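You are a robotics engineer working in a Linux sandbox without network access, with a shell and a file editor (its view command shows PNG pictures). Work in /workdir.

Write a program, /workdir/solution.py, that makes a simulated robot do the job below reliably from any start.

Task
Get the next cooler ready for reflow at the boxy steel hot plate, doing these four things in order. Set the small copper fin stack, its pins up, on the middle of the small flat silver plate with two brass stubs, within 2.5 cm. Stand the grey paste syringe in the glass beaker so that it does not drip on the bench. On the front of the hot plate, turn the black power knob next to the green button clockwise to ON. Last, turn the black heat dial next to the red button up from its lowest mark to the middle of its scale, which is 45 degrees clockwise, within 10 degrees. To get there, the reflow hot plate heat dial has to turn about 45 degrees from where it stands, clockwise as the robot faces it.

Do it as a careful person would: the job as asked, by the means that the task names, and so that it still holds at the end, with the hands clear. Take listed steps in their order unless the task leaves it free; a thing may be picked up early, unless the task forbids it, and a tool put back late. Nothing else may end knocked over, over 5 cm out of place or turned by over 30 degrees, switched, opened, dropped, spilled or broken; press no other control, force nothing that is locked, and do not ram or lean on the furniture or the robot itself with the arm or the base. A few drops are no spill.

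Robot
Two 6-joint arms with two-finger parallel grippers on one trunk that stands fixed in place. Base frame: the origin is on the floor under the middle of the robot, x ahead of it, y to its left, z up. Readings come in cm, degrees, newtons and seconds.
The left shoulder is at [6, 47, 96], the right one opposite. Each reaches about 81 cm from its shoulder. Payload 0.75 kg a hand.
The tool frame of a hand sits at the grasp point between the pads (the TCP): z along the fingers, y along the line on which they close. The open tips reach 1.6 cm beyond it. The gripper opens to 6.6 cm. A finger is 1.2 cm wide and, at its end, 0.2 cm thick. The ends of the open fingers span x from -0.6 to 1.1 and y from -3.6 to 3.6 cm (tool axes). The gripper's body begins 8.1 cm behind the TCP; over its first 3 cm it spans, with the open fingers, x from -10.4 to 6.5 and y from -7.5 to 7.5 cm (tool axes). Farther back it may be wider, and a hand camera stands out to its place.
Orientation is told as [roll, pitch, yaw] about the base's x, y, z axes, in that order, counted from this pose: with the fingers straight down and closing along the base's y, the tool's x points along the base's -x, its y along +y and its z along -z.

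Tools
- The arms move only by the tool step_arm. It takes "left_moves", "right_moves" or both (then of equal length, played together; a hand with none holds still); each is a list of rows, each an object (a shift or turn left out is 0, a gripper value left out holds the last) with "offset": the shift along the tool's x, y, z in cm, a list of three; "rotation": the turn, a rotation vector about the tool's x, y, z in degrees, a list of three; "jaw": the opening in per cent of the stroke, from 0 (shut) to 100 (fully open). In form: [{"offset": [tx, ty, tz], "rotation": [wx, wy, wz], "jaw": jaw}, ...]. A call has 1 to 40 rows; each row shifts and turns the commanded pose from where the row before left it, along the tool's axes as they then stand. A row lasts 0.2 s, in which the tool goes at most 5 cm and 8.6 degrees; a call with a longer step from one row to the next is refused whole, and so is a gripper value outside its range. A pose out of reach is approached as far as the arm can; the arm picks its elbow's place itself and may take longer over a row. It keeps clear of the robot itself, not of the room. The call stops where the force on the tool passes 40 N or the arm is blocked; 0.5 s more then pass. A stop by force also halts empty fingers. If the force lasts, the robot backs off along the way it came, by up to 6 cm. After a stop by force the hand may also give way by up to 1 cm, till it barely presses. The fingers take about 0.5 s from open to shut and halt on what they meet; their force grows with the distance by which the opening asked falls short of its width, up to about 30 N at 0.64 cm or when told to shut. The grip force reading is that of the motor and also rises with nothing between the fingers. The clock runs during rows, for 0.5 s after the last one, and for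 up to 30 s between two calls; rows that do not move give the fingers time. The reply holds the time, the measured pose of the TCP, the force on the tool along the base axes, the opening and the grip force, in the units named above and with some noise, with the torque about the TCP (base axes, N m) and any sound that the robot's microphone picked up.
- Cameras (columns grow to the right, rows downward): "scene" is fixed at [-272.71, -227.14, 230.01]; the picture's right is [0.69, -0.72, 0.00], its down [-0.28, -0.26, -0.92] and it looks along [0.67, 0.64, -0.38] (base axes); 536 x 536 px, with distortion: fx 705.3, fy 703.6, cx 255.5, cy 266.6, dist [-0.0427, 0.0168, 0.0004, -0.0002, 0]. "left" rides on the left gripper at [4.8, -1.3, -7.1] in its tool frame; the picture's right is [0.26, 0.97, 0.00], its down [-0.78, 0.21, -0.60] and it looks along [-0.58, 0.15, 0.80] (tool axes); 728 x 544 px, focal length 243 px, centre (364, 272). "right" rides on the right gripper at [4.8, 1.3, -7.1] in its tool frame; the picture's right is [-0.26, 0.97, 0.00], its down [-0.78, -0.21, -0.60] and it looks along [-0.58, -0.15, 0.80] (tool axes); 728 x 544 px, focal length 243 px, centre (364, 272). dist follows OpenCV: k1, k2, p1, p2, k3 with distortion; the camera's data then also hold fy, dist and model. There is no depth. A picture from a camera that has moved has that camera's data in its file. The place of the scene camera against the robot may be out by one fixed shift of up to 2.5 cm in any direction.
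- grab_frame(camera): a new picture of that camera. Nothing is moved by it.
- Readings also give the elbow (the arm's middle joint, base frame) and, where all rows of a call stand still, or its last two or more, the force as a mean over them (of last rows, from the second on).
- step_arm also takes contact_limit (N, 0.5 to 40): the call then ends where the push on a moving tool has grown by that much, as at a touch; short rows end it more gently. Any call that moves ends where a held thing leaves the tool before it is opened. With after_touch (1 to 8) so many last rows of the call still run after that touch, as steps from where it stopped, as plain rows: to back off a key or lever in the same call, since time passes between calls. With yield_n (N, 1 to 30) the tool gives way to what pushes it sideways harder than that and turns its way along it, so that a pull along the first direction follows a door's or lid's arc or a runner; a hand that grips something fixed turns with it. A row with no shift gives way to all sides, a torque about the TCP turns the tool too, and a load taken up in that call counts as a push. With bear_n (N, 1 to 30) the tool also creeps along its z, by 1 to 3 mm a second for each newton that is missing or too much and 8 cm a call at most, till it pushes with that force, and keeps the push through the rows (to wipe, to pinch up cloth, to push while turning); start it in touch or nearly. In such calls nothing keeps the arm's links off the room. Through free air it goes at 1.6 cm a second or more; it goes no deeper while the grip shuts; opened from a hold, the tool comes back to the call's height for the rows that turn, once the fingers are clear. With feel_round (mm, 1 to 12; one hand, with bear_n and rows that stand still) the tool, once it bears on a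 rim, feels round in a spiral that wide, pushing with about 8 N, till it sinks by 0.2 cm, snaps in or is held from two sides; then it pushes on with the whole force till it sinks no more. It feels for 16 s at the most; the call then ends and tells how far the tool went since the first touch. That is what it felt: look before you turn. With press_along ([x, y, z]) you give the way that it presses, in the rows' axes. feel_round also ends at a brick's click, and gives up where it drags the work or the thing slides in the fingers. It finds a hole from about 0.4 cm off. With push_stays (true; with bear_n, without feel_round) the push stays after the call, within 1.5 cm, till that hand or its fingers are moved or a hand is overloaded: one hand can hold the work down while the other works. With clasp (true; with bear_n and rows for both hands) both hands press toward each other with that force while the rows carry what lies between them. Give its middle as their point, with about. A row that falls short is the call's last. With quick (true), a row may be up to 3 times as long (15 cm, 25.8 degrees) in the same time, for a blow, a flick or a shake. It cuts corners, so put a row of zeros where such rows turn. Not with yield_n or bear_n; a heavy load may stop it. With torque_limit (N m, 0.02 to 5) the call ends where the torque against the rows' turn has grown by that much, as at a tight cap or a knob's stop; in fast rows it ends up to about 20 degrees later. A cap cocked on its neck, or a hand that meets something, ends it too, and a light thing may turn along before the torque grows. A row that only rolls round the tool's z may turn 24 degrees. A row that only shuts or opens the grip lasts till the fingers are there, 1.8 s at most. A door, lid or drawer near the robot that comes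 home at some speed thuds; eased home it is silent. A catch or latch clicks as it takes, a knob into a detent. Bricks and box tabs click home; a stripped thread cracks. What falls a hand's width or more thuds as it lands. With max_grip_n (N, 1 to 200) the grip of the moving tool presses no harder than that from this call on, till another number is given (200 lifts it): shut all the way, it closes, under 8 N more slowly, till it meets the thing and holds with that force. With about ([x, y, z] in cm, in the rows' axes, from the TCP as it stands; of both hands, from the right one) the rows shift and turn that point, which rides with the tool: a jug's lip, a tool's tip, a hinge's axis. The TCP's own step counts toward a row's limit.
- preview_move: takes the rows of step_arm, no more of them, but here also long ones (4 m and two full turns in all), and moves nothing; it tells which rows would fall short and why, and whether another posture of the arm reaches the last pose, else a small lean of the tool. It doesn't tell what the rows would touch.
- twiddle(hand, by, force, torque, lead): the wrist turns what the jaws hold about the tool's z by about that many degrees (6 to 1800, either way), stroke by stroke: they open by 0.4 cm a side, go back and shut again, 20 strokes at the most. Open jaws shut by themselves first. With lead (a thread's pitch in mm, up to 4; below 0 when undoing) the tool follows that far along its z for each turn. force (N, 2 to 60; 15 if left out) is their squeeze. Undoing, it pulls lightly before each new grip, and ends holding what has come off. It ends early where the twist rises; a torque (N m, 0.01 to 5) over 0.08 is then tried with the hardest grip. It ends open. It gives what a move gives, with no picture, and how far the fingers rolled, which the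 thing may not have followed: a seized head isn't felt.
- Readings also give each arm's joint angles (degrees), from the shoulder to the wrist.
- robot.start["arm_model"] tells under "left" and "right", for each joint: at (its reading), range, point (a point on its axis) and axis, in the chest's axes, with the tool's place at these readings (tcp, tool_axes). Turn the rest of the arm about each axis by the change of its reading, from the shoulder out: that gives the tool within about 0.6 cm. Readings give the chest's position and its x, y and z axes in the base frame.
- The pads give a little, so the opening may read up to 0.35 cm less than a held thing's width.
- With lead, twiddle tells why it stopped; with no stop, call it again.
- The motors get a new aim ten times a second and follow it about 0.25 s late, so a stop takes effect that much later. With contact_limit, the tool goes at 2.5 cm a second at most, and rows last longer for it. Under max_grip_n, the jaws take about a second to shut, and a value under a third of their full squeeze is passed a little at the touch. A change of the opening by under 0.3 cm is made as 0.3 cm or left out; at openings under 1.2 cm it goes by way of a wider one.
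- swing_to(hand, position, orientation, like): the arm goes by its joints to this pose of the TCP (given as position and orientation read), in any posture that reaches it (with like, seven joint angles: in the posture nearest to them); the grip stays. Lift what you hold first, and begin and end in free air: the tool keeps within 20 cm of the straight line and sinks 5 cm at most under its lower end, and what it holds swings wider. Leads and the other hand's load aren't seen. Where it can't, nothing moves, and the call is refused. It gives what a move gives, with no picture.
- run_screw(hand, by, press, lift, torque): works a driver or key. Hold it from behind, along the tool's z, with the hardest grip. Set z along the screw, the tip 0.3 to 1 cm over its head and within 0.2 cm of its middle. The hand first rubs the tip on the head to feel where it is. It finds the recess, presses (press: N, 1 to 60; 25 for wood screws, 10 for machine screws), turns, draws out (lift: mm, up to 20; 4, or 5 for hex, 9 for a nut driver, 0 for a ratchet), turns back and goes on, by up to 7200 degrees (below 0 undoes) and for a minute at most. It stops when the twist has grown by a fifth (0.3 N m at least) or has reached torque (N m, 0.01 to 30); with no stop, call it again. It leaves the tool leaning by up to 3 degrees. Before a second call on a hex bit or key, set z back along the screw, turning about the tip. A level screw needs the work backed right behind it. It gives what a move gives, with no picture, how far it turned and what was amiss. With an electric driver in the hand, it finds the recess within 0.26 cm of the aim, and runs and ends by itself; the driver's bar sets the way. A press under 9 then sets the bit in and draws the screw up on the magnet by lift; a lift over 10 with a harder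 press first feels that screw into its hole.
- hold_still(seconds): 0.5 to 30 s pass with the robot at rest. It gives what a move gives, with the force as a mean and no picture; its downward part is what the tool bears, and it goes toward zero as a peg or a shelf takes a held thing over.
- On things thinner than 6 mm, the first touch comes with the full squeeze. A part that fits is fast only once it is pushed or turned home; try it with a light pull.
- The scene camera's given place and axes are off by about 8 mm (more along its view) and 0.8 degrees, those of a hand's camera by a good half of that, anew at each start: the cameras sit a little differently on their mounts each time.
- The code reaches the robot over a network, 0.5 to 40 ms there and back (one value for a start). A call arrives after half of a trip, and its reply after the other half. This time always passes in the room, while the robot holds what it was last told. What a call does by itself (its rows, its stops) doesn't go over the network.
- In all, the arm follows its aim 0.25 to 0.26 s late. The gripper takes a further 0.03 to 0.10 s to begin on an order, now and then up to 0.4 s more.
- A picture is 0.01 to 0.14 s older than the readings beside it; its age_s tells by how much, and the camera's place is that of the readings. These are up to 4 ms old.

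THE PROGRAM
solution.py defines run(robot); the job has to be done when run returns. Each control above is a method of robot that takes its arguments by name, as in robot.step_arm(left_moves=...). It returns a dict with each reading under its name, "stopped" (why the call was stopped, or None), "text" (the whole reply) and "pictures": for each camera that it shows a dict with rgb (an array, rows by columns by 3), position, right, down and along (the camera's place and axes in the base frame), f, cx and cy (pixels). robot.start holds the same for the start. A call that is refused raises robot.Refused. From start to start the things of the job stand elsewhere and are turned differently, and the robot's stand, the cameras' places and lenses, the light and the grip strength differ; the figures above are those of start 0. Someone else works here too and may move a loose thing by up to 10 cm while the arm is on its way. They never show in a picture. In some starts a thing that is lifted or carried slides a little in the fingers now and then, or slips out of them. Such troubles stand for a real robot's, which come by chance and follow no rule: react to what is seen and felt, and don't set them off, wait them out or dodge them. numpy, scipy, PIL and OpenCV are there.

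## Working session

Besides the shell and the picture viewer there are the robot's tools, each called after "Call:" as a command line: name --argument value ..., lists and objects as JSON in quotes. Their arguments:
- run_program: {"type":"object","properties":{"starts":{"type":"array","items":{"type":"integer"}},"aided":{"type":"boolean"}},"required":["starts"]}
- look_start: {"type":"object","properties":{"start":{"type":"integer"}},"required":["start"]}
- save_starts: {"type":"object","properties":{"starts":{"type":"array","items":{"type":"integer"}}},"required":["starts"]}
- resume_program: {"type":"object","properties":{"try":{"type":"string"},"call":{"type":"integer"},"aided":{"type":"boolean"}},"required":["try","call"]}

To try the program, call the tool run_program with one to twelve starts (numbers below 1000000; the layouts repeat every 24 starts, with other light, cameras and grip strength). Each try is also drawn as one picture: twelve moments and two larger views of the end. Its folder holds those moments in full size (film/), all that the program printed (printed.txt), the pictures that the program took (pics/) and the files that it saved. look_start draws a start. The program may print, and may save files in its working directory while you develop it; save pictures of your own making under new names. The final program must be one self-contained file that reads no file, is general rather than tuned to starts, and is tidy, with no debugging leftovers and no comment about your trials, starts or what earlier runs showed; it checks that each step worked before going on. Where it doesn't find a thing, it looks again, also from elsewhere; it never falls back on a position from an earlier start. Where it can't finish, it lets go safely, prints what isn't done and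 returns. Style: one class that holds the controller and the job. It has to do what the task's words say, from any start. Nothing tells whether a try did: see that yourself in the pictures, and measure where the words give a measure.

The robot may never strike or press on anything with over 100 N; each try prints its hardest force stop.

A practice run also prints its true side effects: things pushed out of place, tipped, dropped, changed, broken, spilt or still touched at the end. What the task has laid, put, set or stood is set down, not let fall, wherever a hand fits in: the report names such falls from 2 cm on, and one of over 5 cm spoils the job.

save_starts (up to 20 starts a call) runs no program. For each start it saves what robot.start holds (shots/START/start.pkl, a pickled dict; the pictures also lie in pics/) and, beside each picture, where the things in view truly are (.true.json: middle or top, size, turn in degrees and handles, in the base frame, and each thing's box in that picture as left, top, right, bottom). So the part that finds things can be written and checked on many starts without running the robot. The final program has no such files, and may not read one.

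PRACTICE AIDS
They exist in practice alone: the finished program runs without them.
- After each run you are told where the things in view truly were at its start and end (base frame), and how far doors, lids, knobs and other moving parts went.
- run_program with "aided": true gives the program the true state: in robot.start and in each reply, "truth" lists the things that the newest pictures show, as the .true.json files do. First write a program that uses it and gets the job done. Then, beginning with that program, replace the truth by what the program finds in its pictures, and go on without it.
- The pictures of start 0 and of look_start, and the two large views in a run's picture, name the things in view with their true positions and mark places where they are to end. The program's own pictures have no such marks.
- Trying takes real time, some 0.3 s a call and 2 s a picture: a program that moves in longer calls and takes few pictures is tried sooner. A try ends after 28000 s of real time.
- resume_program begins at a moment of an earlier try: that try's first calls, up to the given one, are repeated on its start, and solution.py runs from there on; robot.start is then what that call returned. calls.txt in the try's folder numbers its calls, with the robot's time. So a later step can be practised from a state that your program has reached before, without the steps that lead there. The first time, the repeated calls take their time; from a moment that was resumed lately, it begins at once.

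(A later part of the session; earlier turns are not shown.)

View /workdir/tmp/a.png

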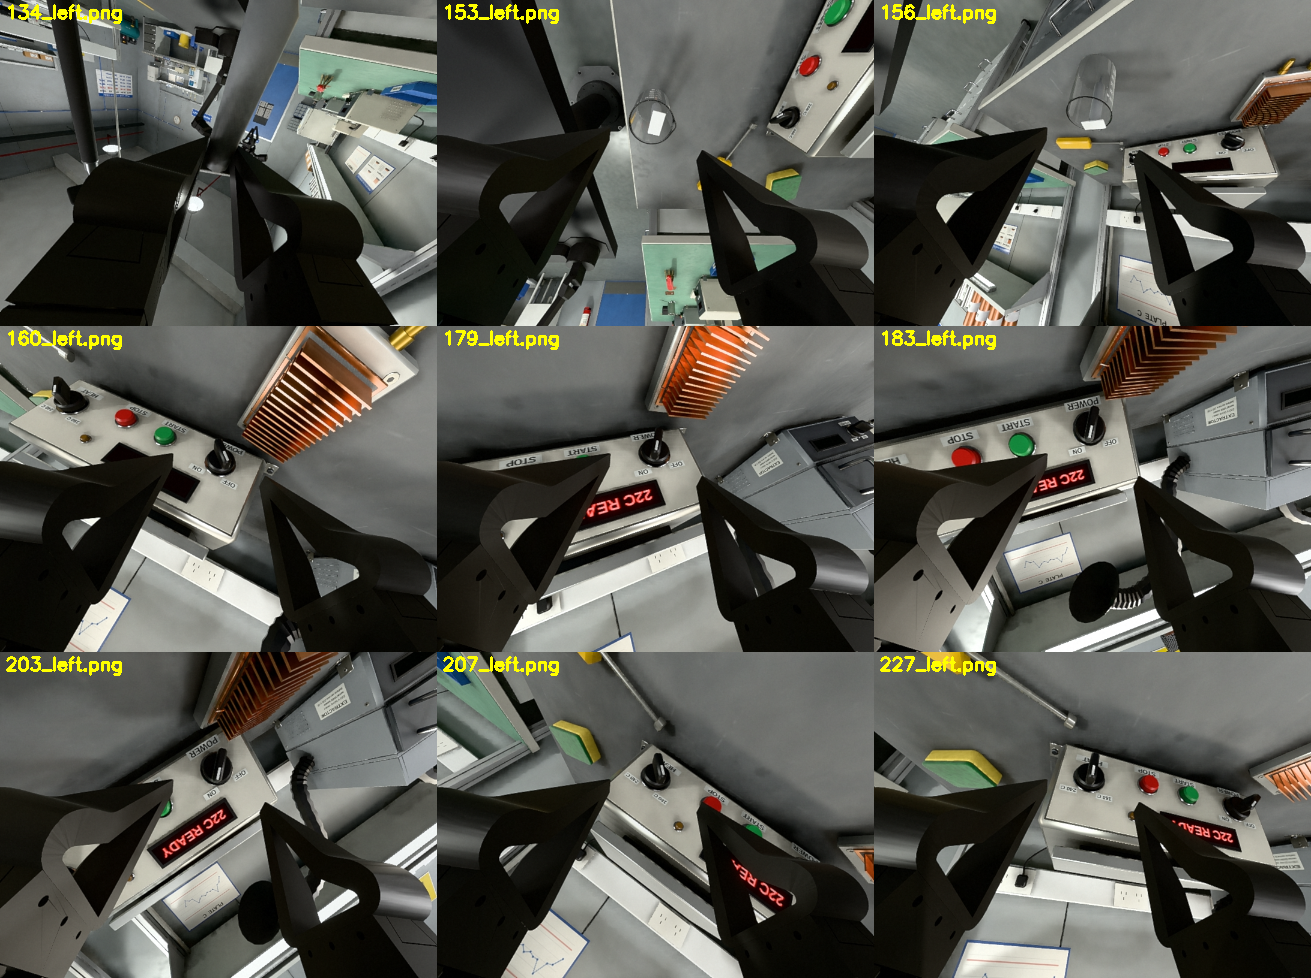

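Call:
run_program --starts '[88,89,90,91,92,93,94,95]'

```text
start 88: the program ran to its end; ended at 310 s after 195 calls; force stops 0; side effects: none; picture: runs/028_start88/film.png
truly, at the start (base frame, cm): pasted fin stack middle [48.9, -1.7, 86.1], turned 134.0 degrees; dull cold plate middle [42.8, 12.0, 85.7], turned -147.0 degrees; paste syringe middle [33.3, -6.0, 85.9], turned -174.0 degrees; glass beaker middle [33.6, -19.5, 89.7], turned 112.0 degrees; reflow hot plate power switch middle [56.8, 4.8, 89.8], turned to 0.0 degrees (shut 0.0, open 90.0); reflow hot plate heat dial middle [56.8, -15.8, 91.0], turned to 0.0 degrees (shut 0.0, open 90.0); contact thermometer middle [46.8, -28.6, 86.2], turned 70.0 degrees; reflow hot plate stop button middle [57.3, -8.4, 89.8], slid to -0.0 (shut 0.0, open 0.4); reflow hot plate start button middle [57.3, -2.8, 89.8], slid to -0.0 (shut 0.0, open 0.4)
truly, at the end (base frame, cm): pasted fin stack middle [43.6, 12.4, 87.5], turned -147.0 degrees; dull cold plate middle [42.8, 12.0, 85.7], turned -147.0 degrees; paste syringe middle [34.6, -19.3, 90.7], turned 146.0 degrees; glass beaker middle [33.6, -19.5, 89.7], turned 112.0 degrees; reflow hot plate power switch middle [56.8, 4.8, 89.8], turned to 90.0 degrees (shut 0.0, open 90.0); reflow hot plate heat dial middle [56.8, -15.8, 91.0], turned to 45.0 degrees (shut 0.0, open 90.0); new filter cartridge middle [45.0, 52.0, 87.0], turned -87.0 degrees; contact thermometer middle [46.8, -28.6, 86.2], turned 70.0 degrees; fume extractor filter door middle [63.2, 49.5, 100.6], turned to 0.0 degrees (shut 0.0, open 110.0); fume extractor power switch middle [62.8, 56.0, 91.0], turned to 0.0 degrees (shut 0.0, open 90.0)
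truly, parts that move: reflow hot plate power switch turns from 0 (shut) to 90 (open) degrees: 0 at the start, 0 to 90 on the way, 90 at the end; reflow hot plate heat dial turns from 0 (shut) to 90 (open) degrees: 0 at the start, 0 to 45 on the way, 45 at the end; reflow hot plate stop button slides from 0 (shut) to 4 (open) mm: -0 at the start, -0 to -0 on the way, -0 at the end; reflow hot plate start button slides from 0 (shut) to 4 (open) mm: -0 at the start, -0 to -0 on the way, -0 at the end; fume extractor filter door turns from 0 (shut) to 110 (open) degrees: 0 at the start, 0 to 0 on the way, 0 at the end; fume extractor power switch turns from 0 (shut) to 90 (open) degrees: 0 at the start, 0 to 0 on the way, 0 at the end; soldering bench solder drawer slides from 0 (shut) to 384 (open) mm: 0 at the start, 0 to 0 on the way, 0 at the end

start 89: the program ran to its end; ended at 299 s after 191 calls; force stops 0; side effects: none; picture: runs/028_start89/film.png
truly, at the start (base frame, cm): pasted fin stack middle [54.5, -17.6, 86.1], turned 162.0 degrees; dull cold plate middle [46.9, 8.5, 85.7], turned 173.0 degrees; paste syringe middle [36.4, -18.6, 85.9], turned 49.0 degrees; glass beaker middle [40.0, -30.8, 89.7], turned 90.0 degrees; force stand middle [-143.1, -22.8, 97.5], turned -90.0 degrees; reflow hot plate power switch middle [61.8, -0.2, 89.8], turned to 0.0 degrees (shut 0.0, open 90.0); reflow hot plate heat dial middle [61.8, -20.8, 91.0], turned to 0.0 degrees (shut 0.0, open 90.0); reflow hot plate stop button middle [62.4, -13.4, 89.8], slid to -0.0 (shut 0.0, open 0.4); reflow hot plate start button middle [62.4, -7.7, 89.8], slid to -0.0 (shut 0.0, open 0.4); contact thermometer middle [47.5, -43.2, 86.2], turned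 70.0 degrees
truly, at the end (base frame, cm): pasted fin stack middle [47.3, 8.1, 87.5], turned -143.0 degrees; dull cold plate middle [46.9, 8.5, 85.7], turned 172.0 degrees; paste syringe middle [40.7, -30.9, 90.7], turned 129.0 degrees; glass beaker middle [40.1, -30.8, 89.7], turned 90.0 degrees; force stand middle [-143.1, -22.8, 97.5], turned -90.0 degrees; reflow hot plate power switch middle [61.8, -0.2, 89.8], turned to 90.0 degrees (shut 0.0, open 90.0); reflow hot plate heat dial middle [61.8, -20.8, 91.0], turned to 45.4 degrees (shut 0.0, open 90.0); contact thermometer middle [47.5, -43.2, 86.2], turned 70.0 degrees; new filter cartridge middle [50.0, 47.0, 87.0], turned -87.0 degrees; fume extractor filter door middle [68.2, 44.5, 100.6], turned to 0.0 degrees (shut 0.0, open 110.0)
truly, parts that move: reflow hot plate power switch turns from 0 (shut) to 90 (open) degrees: 0 at the start, 0 to 90 on the way, 90 at the end; reflow hot plate heat dial turns from 0 (shut) to 90 (open) degrees: 0 at the start, 0 to 45.4 on the way, 45.4 at the end; reflow hot plate stop button slides from 0 (shut) to 4 (open) mm: -0 at the start, -0 to -0 on the way, -0 at the end; reflow hot plate start button slides from 0 (shut) to 4 (open) mm: -0 at the start, -0 to -0 on the way, -0 at the end; fume extractor filter door turns from 0 (shut) to 110 (open) degrees: 0 at the start, 0 to 0 on the way, 0 at the end; soldering bench solder drawer slides from 0 (shut) to 384 (open) mm: 0 at the start, 0 to 0 on the way, 0 at the end; soldering bench fins drawer slides from 0 (shut) to 384 (open) mm: 0 at the start, 0 to 0 on the way, 0 at the end

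start 90: the program ran to its end; ended at 346 s after 215 calls; force stops 1, the hardest at 40 N; side effects: none; picture: runs/028_start90/film.png
truly, at the start (base frame, cm): pasted fin stack middle [54.2, 1.7, 86.1], turned -69.0 degrees; dull cold plate middle [39.2, 8.9, 85.7], turned 19.0 degrees; paste syringe middle [43.7, -5.6, 85.9], turned 139.0 degrees; glass beaker middle [34.0, -25.6, 89.7], turned 103.0 degrees; reflow hot plate power switch middle [56.8, 4.8, 89.8], turned to 0.0 degrees (shut 0.0, open 90.0); reflow hot plate heat dial middle [56.8, -15.8, 91.0], turned to 0.0 degrees (shut 0.0, open 90.0); contact thermometer middle [50.1, -28.6, 86.2], turned 70.0 degrees; reflow hot plate stop button middle [57.3, -8.4, 89.8], slid to -0.0 (shut 0.0, open 0.4); reflow hot plate start button middle [57.3, -2.8, 89.8], slid to -0.0 (shut 0.0, open 0.4)
truly, at the end (base frame, cm): pasted fin stack middle [38.7, 8.2, 87.5], turned 18.0 degrees; dull cold plate middle [39.2, 8.9, 85.7], turned 19.0 degrees; paste syringe middle [33.6, -25.0, 90.7], turned 91.0 degrees; glass beaker middle [34.0, -25.6, 89.7], turned 103.0 degrees; reflow hot plate power switch middle [56.8, 4.8, 89.8], turned to 90.0 degrees (shut 0.0, open 90.0); reflow hot plate heat dial middle [56.8, -15.8, 91.0], turned to 45.1 degrees (shut 0.0, open 90.0); new filter cartridge middle [45.0, 52.0, 87.0], turned -87.0 degrees; contact thermometer middle [50.1, -28.6, 86.2], turned 70.0 degrees; fume extractor filter door middle [63.2, 49.5, 100.6], turned to 0.0 degrees (shut 0.0, open 110.0); fume extractor power switch middle [62.8, 56.0, 91.0], turned to 0.0 degrees (shut 0.0, open 90.0)
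truly, parts that move: reflow hot plate power switch turns from 0 (shut) to 90 (open) degrees: 0 at the start, 0 to 90 on the way, 90 at the end; reflow hot plate heat dial turns from 0 (shut) to 90 (open) degrees: 0 at the start, 0 to 45.1 on the way, 45.1 at the end; reflow hot plate stop button slides from 0 (shut) to 4 (open) mm: -0 at the start, -0 to -0 on the way, -0 at the end; reflow hot plate start button slides from 0 (shut) to 4 (open) mm: -0 at the start, -0 to -0 on the way, -0 at the end; fume extractor filter door turns from 0 (shut) to 110 (open) degrees: 0 at the start, 0 to 0 on the way, 0 at the end; fume extractor power switch turns from 0 (shut) to 90 (open) degrees: 0 at the start, 0 to 0 on the way, 0 at the end; soldering bench solder drawer slides from 0 (shut) to 384 (open) mm: 0 at the start, 0 to 0 on the way, 0 at the end

start 91: the program ran to its end; ended at 347 s after 218 calls; force stops 0; side effects: none; picture: runs/028_start91/film.png
truly, at the start (base frame, cm): pasted fin stack middle [57.3, -6.3, 86.1], turned 71.0 degrees; dull cold plate middle [46.6, 11.1, 85.7], turned -77.0 degrees; paste syringe middle [45.5, -7.7, 85.9], turned -147.0 degrees; glass beaker middle [42.0, -21.8, 89.7], turned 156.0 degrees; force stand middle [-143.1, -17.8, 97.5], turned -90.0 degrees; reflow hot plate power switch middle [61.8, 4.8, 89.8], turned to 0.0 degrees (shut 0.0, open 90.0); reflow hot plate heat dial middle [61.8, -15.8, 91.0], turned to 0.0 degrees (shut 0.0, open 90.0); contact thermometer middle [55.9, -28.6, 86.2], turned 70.0 degrees; reflow hot plate stop button middle [62.3, -8.4, 89.8], slid to -0.0 (shut 0.0, open 0.4); reflow hot plate start button middle [62.3, -2.8, 89.8], slid to -0.0 (shut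 0.0, open 0.4)
truly, at the end (base frame, cm): pasted fin stack middle [46.5, 12.0, 87.5], turned 58.0 degrees; dull cold plate middle [46.6, 11.1, 85.7], turned -77.0 degrees; glass beaker middle [42.0, -21.8, 89.7], turned 155.0 degrees; force stand middle [-143.1, -17.8, 97.5], turned -90.0 degrees; reflow hot plate power switch middle [61.8, 4.8, 89.8], turned to 90.0 degrees (shut 0.0, open 90.0); reflow hot plate heat dial middle [61.8, -15.8, 91.0], turned to 46.5 degrees (shut 0.0, open 90.0); new filter cartridge middle [50.0, 52.0, 87.0], turned -87.0 degrees; contact thermometer middle [55.9, -28.6, 86.2], turned 70.0 degrees; fume extractor filter door middle [68.2, 49.5, 100.6], turned to 0.0 degrees (shut 0.0, open 110.0)
truly, parts that move: reflow hot plate power switch turns from 0 (shut) to 90 (open) degrees: 0 at the start, 0 to 90 on the way, 90 at the end; reflow hot plate heat dial turns from 0 (shut) to 90 (open) degrees: 0 at the start, 0 to 46.5 on the way, 46.5 at the end; reflow hot plate stop button slides from 0 (shut) to 4 (open) mm: -0 at the start, -0 to -0 on the way, -0 at the end; reflow hot plate start button slides from 0 (shut) to 4 (open) mm: -0 at the start, -0 to -0 on the way, -0 at the end; fume extractor filter door turns from 0 (shut) to 110 (open) degrees: 0 at the start, 0 to 0 on the way, 0 at the end; soldering bench solder drawer slides from 0 (shut) to 384 (open) mm: 0 at the start, 0 to 0 on the way, 0 at the end

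start 92: the program ran to its end; ended at 330 s after 198 calls; force stops 0; side effects: none; picture: runs/028_start92/film.png
truly, at the start (base frame, cm): pasted fin stack middle [55.8, -3.5, 86.1], turned 108.0 degrees; dull cold plate middle [53.4, 12.0, 85.7], turned 129.0 degrees; paste syringe middle [41.4, 4.5, 85.9], turned -47.0 degrees; glass beaker middle [42.0, -13.7, 89.7], turned 81.0 degrees; reflow hot plate power switch middle [61.8, 9.8, 89.8], turned to 0.0 degrees (shut 0.0, open 90.0); reflow hot plate heat dial middle [61.8, -10.8, 91.0], turned to 0.0 degrees (shut 0.0, open 90.0); contact thermometer middle [47.5, -33.7, 86.2], turned 70.0 degrees; reflow hot plate start button middle [62.3, 2.2, 89.8], slid to -0.0 (shut 0.0, open 0.4); reflow hot plate stop button middle [62.3, -3.4, 89.8], slid to -0.0 (shut 0.0, open 0.4)
truly, at the end (base frame, cm): pasted fin stack middle [54.2, 11.3, 87.5], turned 115.0 degrees; dull cold plate middle [53.4, 12.0, 85.7], turned 129.0 degrees; paste syringe middle [42.5, -12.7, 90.7], turned 104.0 degrees; glass beaker middle [42.0, -13.3, 89.7], turned 81.0 degrees; reflow hot plate power switch middle [61.8, 9.8, 89.8], turned to 89.3 degrees (shut 0.0, open 90.0); reflow hot plate heat dial middle [61.8, -10.8, 91.0], turned to 44.2 degrees (shut 0.0, open 90.0); contact thermometer middle [47.5, -33.7, 86.2], turned 70.0 degrees; new filter cartridge middle [50.0, 57.0, 87.0], turned -87.0 degrees; fume extractor filter door middle [68.2, 54.5, 100.6], turned to 0.0 degrees (shut 0.0, open 110.0)
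truly, parts that move: reflow hot plate power switch turns from 0 (shut) to 90 (open) degrees: 0 at the start, 0 to 90 on the way, 89.3 at the end; reflow hot plate heat dial turns from 0 (shut) to 90 (open) degrees: 0 at the start, 0 to 44.2 on the way, 44.2 at the end; reflow hot plate start button slides from 0 (shut) to 4 (open) mm: -0 at the start, -0 to -0 on the way, -0 at the end; reflow hot plate stop button slides from 0 (shut) to 4 (open) mm: -0 at the start, -0 to -0 on the way, -0 at the end; fume extractor filter door turns from 0 (shut) to 110 (open) degrees: 0 at the start, 0 to 0 on the way, 0 at the end; soldering bench solder drawer slides from 0 (shut) to 384 (open) mm: 0 at the start, 0 to 0 on the way, 0 at the end

start 93: the program ran to its end; ended at 391 s after 233 calls; force stops 0; side effects: none; picture: runs/028_start93/film.png
truly, at the start (base frame, cm): pasted fin stack middle [57.2, -7.8, 86.1], turned 151.0 degrees; dull cold plate middle [46.2, 10.2, 85.7], turned 151.0 degrees; paste syringe middle [38.5, -16.6, 85.9], turned 144.0 degrees; glass beaker middle [52.2, -22.0, 89.7], turned -168.0 degrees; reflow hot plate power switch middle [61.8, -0.2, 89.8], turned to 0.0 degrees (shut 0.0, open 90.0); reflow hot plate heat dial middle [61.8, -20.8, 91.0], turned to 0.0 degrees (shut 0.0, open 90.0); new filter cartridge middle [50.0, 47.0, 87.0], turned -87.0 degrees; reflow hot plate stop button middle [62.4, -13.4, 89.8], slid to -0.0 (shut 0.0, open 0.4); contact thermometer middle [47.5, -40.1, 86.2], turned 70.0 degrees; fume extractor filter door middle [68.2, 44.5, 100.6], turned to 0.0 degrees (shut 0.0, open 110.0); reflow hot plate start button middle [62.4, -7.7, 89.8], slid to -0.0 (shut 0.0,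 open 0.4)
truly, at the end (base frame, cm): pasted fin stack middle [47.0, 9.8, 87.5], turned 166.0 degrees; dull cold plate middle [46.2, 10.2, 85.7], turned 151.0 degrees; paste syringe middle [52.7, -22.8, 90.7], turned 132.0 degrees; glass beaker middle [52.2, -22.1, 89.7], turned -168.0 degrees; reflow hot plate power switch middle [61.8, -0.2, 89.8], turned to 90.0 degrees (shut 0.0, open 90.0); reflow hot plate heat dial middle [61.8, -20.8, 91.0], turned to 45.0 degrees (shut 0.0, open 90.0); contact thermometer middle [47.5, -40.1, 86.2], turned 70.0 degrees; new filter cartridge middle [50.0, 47.0, 87.0], turned -87.0 degrees; fume extractor filter door middle [68.2, 44.5, 100.6], turned to 0.0 degrees (shut 0.0, open 110.0)
truly, parts that move: reflow hot plate power switch turns from 0 (shut) to 90 (open) degrees: 0 at the start, 0 to 90 on the way, 90 at the end; reflow hot plate heat dial turns from 0 (shut) to 90 (open) degrees: 0 at the start, 0 to 45 on the way, 45 at the end; reflow hot plate stop button slides from 0 (shut) to 4 (open) mm: -0 at the start, -0 to -0 on the way, -0 at the end; fume extractor filter door turns from 0 (shut) to 110 (open) degrees: 0 at the start, 0 to 0 on the way, 0 at the end; reflow hot plate start button slides from 0 (shut) to 4 (open) mm: -0 at the start, -0 to -0 on the way, -0 at the end; soldering bench solder drawer slides from 0 (shut) to 384 (open) mm: 0 at the start, 0 to 0 on the way, 0 at the end; fume extractor power switch turns from 0 (shut) to 90 (open) degrees: 0 at the start, 0 to 0 on the way, 0 at the end; soldering bench fins drawer slides from 0 (shut) to 384 (open) mm: 0 at the start, 0 to 0 on the way, 0 at the end

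start 94: the program ran to its end; ended at 392 s after 222 calls; force stops 1, the hardest at 40 N; side effects: none; picture: runs/028_start94/film.png
truly, at the start (base frame, cm): pasted fin stack middle [55.8, 14.8, 86.1], turned 174.0 degrees; dull cold plate middle [47.5, 28.7, 85.7], turned 74.0 degrees; paste syringe middle [38.6, 11.2, 85.9], turned 84.0 degrees; glass beaker middle [37.4, -11.9, 89.7], turned -171.0 degrees; reflow hot plate power switch middle [61.8, 19.8, 89.8], turned to 0.0 degrees (shut 0.0, open 90.0); reflow hot plate heat dial middle [61.8, -0.8, 91.0], turned to 0.0 degrees (shut 0.0, open 90.0); contact thermometer middle [51.3, -13.6, 86.2], turned 70.0 degrees; reflow hot plate start button middle [62.3, 12.2, 89.8], slid to -0.0 (shut 0.0, open 0.4); reflow hot plate stop button middle [62.3, 6.6, 89.8], slid to -0.0 (shut 0.0, open 0.4)
truly, at the end (base frame, cm): pasted fin stack middle [47.6, 27.6, 87.5], turned 75.0 degrees; dull cold plate middle [47.6, 28.6, 85.7], turned 74.0 degrees; paste syringe middle [37.8, -12.3, 90.7], turned 96.0 degrees; glass beaker middle [37.4, -11.6, 89.7], turned -170.0 degrees; reflow hot plate power switch middle [61.8, 19.8, 89.8], turned to 90.0 degrees (shut 0.0, open 90.0); reflow hot plate heat dial middle [61.8, -0.8, 91.0], turned to 46.6 degrees (shut 0.0, open 90.0); new filter cartridge middle [50.0, 67.0, 87.0], turned -87.0 degrees
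truly, parts that move: reflow hot plate power switch turns from 0 (shut) to 90 (open) degrees: 0 at the start, 0 to 90 on the way, 90 at the end; reflow hot plate heat dial turns from 0 (shut) to 90 (open) degrees: 0 at the start, 0 to 46.6 on the way, 46.6 at the end; reflow hot plate start button slides from 0 (shut) to 4 (open) mm: -0 at the start, -0 to -0 on the way, -0 at the end; reflow hot plate stop button slides from 0 (shut) to 4 (open) mm: -0 at the start, -0 to -0 on the way, -0 at the end; fume extractor filter door turns from 0 (shut) to 110 (open) degrees: 0 at the start, 0 to 0 on the way, 0 at the end; fume extractor power switch turns from 0 (shut) to 90 (open) degrees: 0 at the start, 0 to 0 on the way, 0 at the end; soldering bench solder drawer slides from 0 (shut) to 384 (open) mm: 0 at the start, 0 to 0 on the way, 0 at the end

start 95: the program ran to its end; ended at 367 s after 228 calls; force stops 1, the hardest at 40 N; side effects: none; picture: runs/028_start95/film.png
truly, at the start (base frame, cm): pasted fin stack middle [50.1, -5.8, 86.1], turned 43.0 degrees; dull cold plate middle [55.1, 17.3, 85.7], turned -27.0 degrees; paste syringe middle [36.8, -2.9, 85.9], turned 36.0 degrees; glass beaker middle [40.0, -17.6, 89.7], turned 90.0 degrees; reflow hot plate power switch middle [61.8, 9.8, 89.8], turned to 0.0 degrees (shut 0.0, open 90.0); reflow hot plate heat dial middle [61.8, -10.8, 91.0], turned to 0.0 degrees (shut 0.0, open 90.0); contact thermometer middle [47.5, -30.0, 86.2], turned 70.0 degrees; reflow hot plate start button middle [62.3, 2.2, 89.8], slid to -0.0 (shut 0.0, open 0.4); reflow hot plate stop button middle [62.3, -3.4, 89.8], slid to -0.0 (shut 0.0, open 0.4)
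truly, at the end (base frame, cm): pasted fin stack middle [54.4, 17.6, 87.5], turned -11.0 degrees; dull cold plate middle [55.1, 17.3, 85.7], turned -27.0 degrees; paste syringe middle [39.5, -16.6, 90.7], turned -60.0 degrees; glass beaker middle [40.0, -17.6, 89.7], turned 90.0 degrees; reflow hot plate power switch middle [61.8, 9.8, 89.8], turned to 90.0 degrees (shut 0.0, open 90.0); reflow hot plate heat dial middle [61.8, -10.8, 91.0], turned to 45.3 degrees (shut 0.0, open 90.0); contact thermometer middle [47.5, -30.0, 86.2], turned 70.0 degrees; new filter cartridge middle [50.0, 57.0, 87.0], turned -87.0 degrees; fume extractor filter door middle [68.2, 54.5, 100.6], turned to 0.0 degrees (shut 0.0, open 110.0)
truly, parts that move: reflow hot plate power switch turns from 0 (shut) to 90 (open) degrees: 0 at the start, 0 to 90 on the way, 90 at the end; reflow hot plate heat dial turns from 0 (shut) to 90 (open) degrees: 0 at the start, 0 to 45.3 on the way, 45.3 at the end; reflow hot plate start button slides from 0 (shut) to 4 (open) mm: -0 at the start, -0 to -0 on the way, -0 at the end; reflow hot plate stop button slides from 0 (shut) to 4 (open) mm: -0 at the start, -0 to -0 on the way, -0 at the end; fume extractor filter door turns from 0 (shut) to 110 (open) degrees: 0 at the start, 0 to 0 on the way, 0 at the end; soldering bench solder drawer slides from 0 (shut) to 384 (open) mm: 0 at the start, 0 to 0 on the way, 0 at the end; soldering bench fins drawer slides from 0 (shut) to 384 (open) mm: 0 at the start, 0 to 0 on the way, 0 at the end
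```

```bash
cd /workdir; cp solution.py tmp/final_v1.py; cat runs/02[678]*/printed.txt | head; python3 - <<'E'
import glob,cv2,numpy as np
fs=sorted(glob.glob('runs/028_start91/pics/*.png'))[-9:]
ims=[]
for f in fs:
    im=cv2.resize(cv2.imread(f),(400,299)); cv2.putText(im,f.split('/')[-1],(5,18),0,0.6,(0,255,255),2); ims.append(im)
cv2.imwrite('tmp/a.png',np.vstack([np.hstack(ims[i:i+3]) for i in (0,3,6)]))
E
cat tmp/sol_full.py; cat devjob.py; cat lg.sh
```

```text
exec(open('/workdir/devjob.py').read())
def run(robot):
    j=Dev(robot)
    try: j.run()
    finally: j.save()
import sys,pickle,time,glob,os,traceback
exec(''.join(open(f).read() for f in sorted(glob.glob('/workdir/src/*.py'))))
np.set_printoptions(linewidth=200,suppress=True,precision=2)
NAMES={STACK:'pasted fin stack',PLATE:'dull cold plate',SYRINGE:'paste syringe',BEAKER:'glass beaker'}
def fmt(a):
    if isinstance(a,np.ndarray): return str(a.round(1)) if a.ndim<2 else 'P'+str(a[:3,3].round(1))
    return '%.1f'%a if isinstance(a,float) else str(a)
class Dev(Job):
    watch=STACK
    def drive(s,hand,path,pace,**k):
        ok=super().drive(hand,path,pace,**k);s.log('   off',(s.tool(hand)-s.tool(hand,path[-1]))[:3,3],'dq',(s.joints(hand)-path[-1]).round(1));return ok
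    def __init__(s,robot,state=None):
        s.f=open('log.txt','w');s.steps=[];s.pics=[];s.truth={};s.n=0;s.t0=time.time();s.was={};s.carrying=None;s.drift=0
        if state:
            s.__dict__.update(pickle.load(open(state,'rb')));s.robot=robot;s.reading.update(robot.start);s.views=[SimpleNamespace(**v) for v in s.views]
        else: super().__init__(robot)
        s.eat(robot.start)
    def eat(s,r):
        for t in r.get('truth') or []: s.truth[t['name']]=t
    def log(s,*a): print(s.n,*a,file=s.f,flush=True)
    def say(s,*a): s.log('##',*a);print(s.n,*a)
    def centre(s,name):
        t=s.truth.get(NAMES[name]);k=s.truth.get('reflow hot plate power switch')
        return np.array(t['centre'])-np.array(k['pivot'])+[0,9.8,4.8] if t and k else np.full(3,np.nan)
    def true(s,name):
        if name in KNOBS: return s.truth.get('reflow hot plate '+('power switch' if name[0]=='p' else name),{}).get('now')
        t=s.truth.get(NAMES[name]);c=s.centre(name)
        if not t: return c
        if name==PLATE: c[:2]-=.9*np.array([np.cos(np.radians(t['yaw'])),np.sin(np.radians(t['yaw']))])
        return np.r_[c[:2],t['yaw']] if name in(PLATE,BEAKER) else np.r_[c,t['yaw'],t.get('tilt',0)]
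    def step(s,hand,rows):
        try: return super().step(hand,rows)
        finally:
            ok=not s.reading['stopped'];s.n+=1;s.eat(s.reading);T=s.tool(hand);extra=[]
            if s.held[hand] is not None:
                sk=THINGS[s.watch].skin;c=(sk.min(0)+sk.max(0))/2;A=np.linalg.lstsq(np.c_[sk,np.ones(len(sk))],s.held[hand],rcond=None)[0]
                d=carry(inv(T),[s.centre(s.watch)])[0]-np.r_[c,1]@A;extra=['inhand',d]
                if s.carrying is not None and norm(d-s.carrying)>.45 and T[2,3]<26: s.say('in-hand jump',s.watch,fmt(s.carrying),fmt(d),'z %.1f'%T[2,3])
                s.carrying=d
            else: s.carrying=None
            s.log(hand,len(rows),'p',T[:3,3],'z',T[:3,2],'q',s.joints(hand).round(1),'F',s.reading[hand+'_ft_force'],'M',s.reading[hand+'_torque'][0],'w',s.width(hand),s.reading[hand+'_finger_force'],'t',s.reading['clock'],'' if ok else s.reading['stopped'],'S',s.true(s.watch),*extra,*[l for l in s.reading['text'].split('\n') if any(w in l.lower() for w in('sound','click','thud','microphone'))])
            if not ok: s.say('STOP',s.reading['stopped'][:50],fmt(T))
            for n in NAMES:
                c=s.centre(n)
                if n in s.was and norm(c-s.was[n])>(2.5 if n==s.watch else .25) and not(n==s.watch and s.held[hand] is not None): s.say('moved',n,fmt(s.was[n]),fmt(c),'hand',fmt(T))
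                s.was[n]=c
    def snap(s,hand):
        rb=s.robot;r=rb.grab_frame(camera=hand);s.n+=1;s.eat(r)
        s.robot=SimpleNamespace(grab_frame=lambda camera:r);v=super().snap(hand);s.robot=rb;v.n=s.n
        s.pics.append(dict(n=s.n,h=hand,pic={k:x for k,x in r['pictures'][hand].items() if k!='rgb'},jpg=cv2.imencode('.jpg',np.asarray(r['pictures'][hand]['rgb']),[1,97])[1],read={k:x for k,x in s.reading.items() if k not in('pictures','truth')},truth=dict(s.truth),load=s.held[hand],errors={h:e.copy() for h,e in s.errors.items()},stand=s.stand.copy(),places={k:p.copy() for k,p in s.places.items()}))
        s.log('snap',hand);return v
    def find(s,name,views,w):
        p=super().find(name,views,w);t=s.true(name)
        s.log('find',name,[v.n for v in views][-3:],p,'true',t,[round(float(x[0]),2) for x in s.last_fits])
        if p is None or norm(p[:2]-t[:2])>.8: s.say('find',name,len(views),fmt(p),'true',fmt(t),'%.2f'%max(x[0] for x in s.last_fits))
        return p
    def find_pointer(s,name,view):
        a=super().find_pointer(name,view);(s.say if a is None or s.true(name) is not None and abs(a-s.true(name))>2.5 else s.log)('pointer',fmt(a),'true',s.true(name),*map(fmt,s.last_pointer));return a
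    def find_flange(s,views):
        a=super().find_flange(views);s.say('flange',fmt(a),'%.2f'%s.last_contrast,'true',fmt(s.true(SYRINGE)));return a
    def find_hold(s,*a):
        h=super().find_hold(*a);(s.log if h is None else s.say)('hold',*map(fmt,s.last_slide));return h
    def route(s,hand,goal):
        r=super().route(hand,goal);(s.say if s.last_short>1.2 else s.log)('route',len(r),'short',round(s.last_short,2));return r
    def carry_plan(s,name,*a):
        p=super().carry_plan(name,*a);s.say('plan',name,*map(fmt,p or []),fmt(s.last_cost));return p
    def drag_stack(s,*a): s.say('drag',a[0],fmt(a[2]));super().drag_stack(*a)
    def twist(s,name,hand,hold,a,b):
        c=s.last_cost;r=super().twist(name,hand,hold,a,b);s.say('twist',name,hand,'%.0f-%.0f cost %.1f ->'%(a,b,c),s.true(name),r);return r
    def push(s,name,hand,hold,a,b):
        c=s.last_cost;r=super().push(name,hand,hold,a,b);s.say('push',name,hand,'%.0f-%.0f cost %.1f ->'%(a,b,c),s.true(name),r);return r
    def lose(s,name,hand): s.say('SLIP',name,fmt(s.tool(hand)));super().lose(name,hand);s.say('fell to',fmt(s.true(name)))
    def slide(s,hand,pose,*a):
        ok=super().slide(hand,pose,*a)
        if not ok: s.log('slide short',fmt(s.tool(hand)),fmt(pose))
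        return ok
    def set_stack(s): s.watch=STACK;s.state('stack.pkl');super().set_stack();s.say('stack off by %.1f'%norm(s.true(STACK)[:2]-s.true(PLATE)[:2]))
    def stand_syringe(s): s.watch=SYRINGE;s.state('syringe.pkl');super().stand_syringe()
    def turn_knob(s,name,*a,**k): s.watch=name;s.state(name.split()[0]+'.pkl');super().turn_knob(name,*a,**k)
    def state(s,name):
        d={k:v for k,v in s.__dict__.items() if k not in('robot','f','pics','t0','steps')};d['reading']={k:v for k,v in s.reading.items() if k!='pictures'}
        d['views']=[{k:getattr(v,k) for k in('hand','joints','marks')} for v in s.views]
        pickle.dump(d,open(name,'wb'));s.log('## state',name)
    def save(s):
        pickle.dump(dict(pics=s.pics,mount=s.mount,optics=s.optics,errors=s.errors,stand=s.stand),open('pics.pkl','wb'));s.say('real %.0f s, cpu %.0f, clock %.0f, %d MB'%(time.time()-s.t0,time.process_time(),s.reading['clock'],__import__('resource').getrusage(0).ru_maxrss/1000))
#!/bin/bash
# lg.sh run from to : compact log
awk -v a=$2 -v b=$3 '$1>=a && $1<=b' /workdir/runs/$1/log.txt | grep -v ' route \|   off \| snap ' | sed -E 's/ z \[[^]]*\]//; s/ F \[[^]]*\]//; s/ q \[[^]]*\]//; s/ M [-0-9.]+//; s/ t [0-9.]+//; s/ +/ /g; s/\[ /[/g; s/ \]/]/g' | cut -c1-${4:-170}
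```

View /workdir/tmp/a.png

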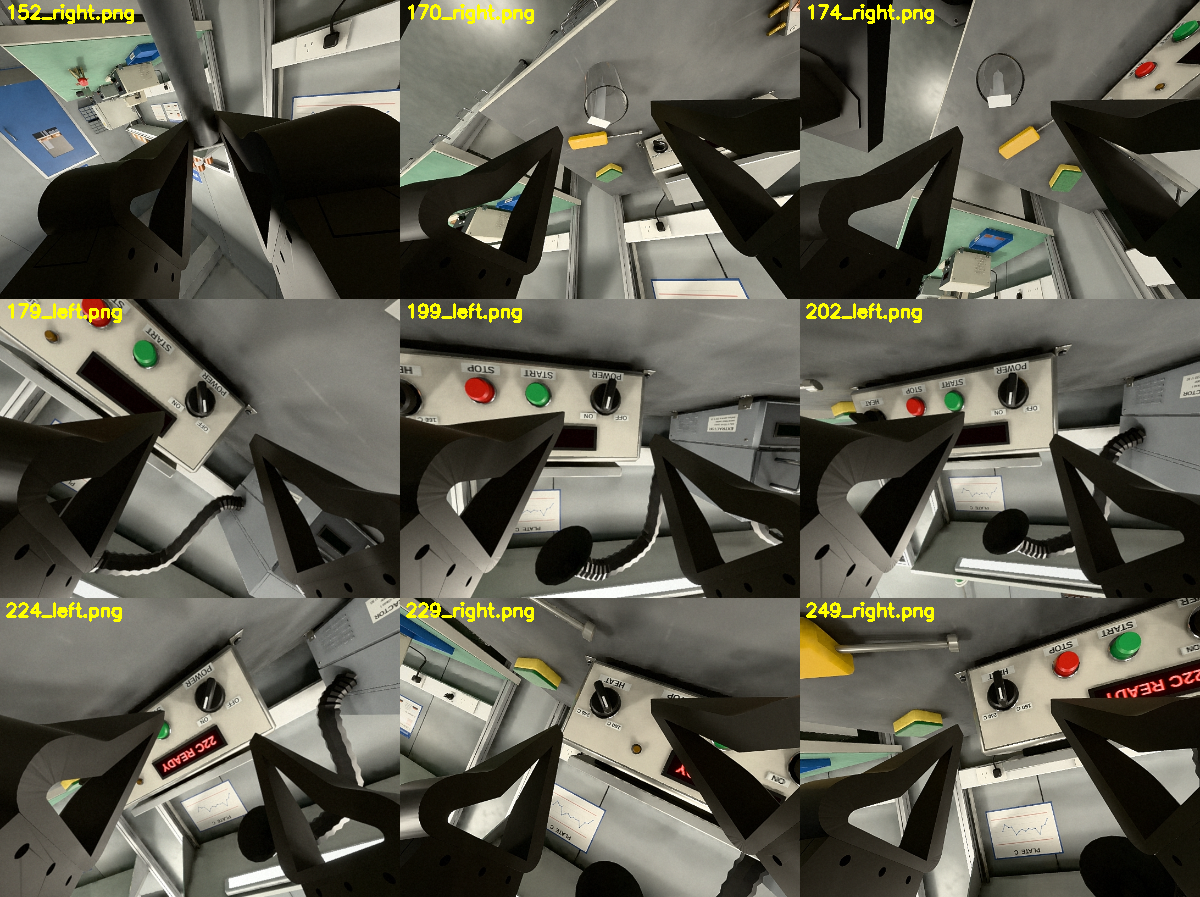

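```bash
cd /workdir && cp tmp/sol_full.py solution.py
```

```text
(no output)
```

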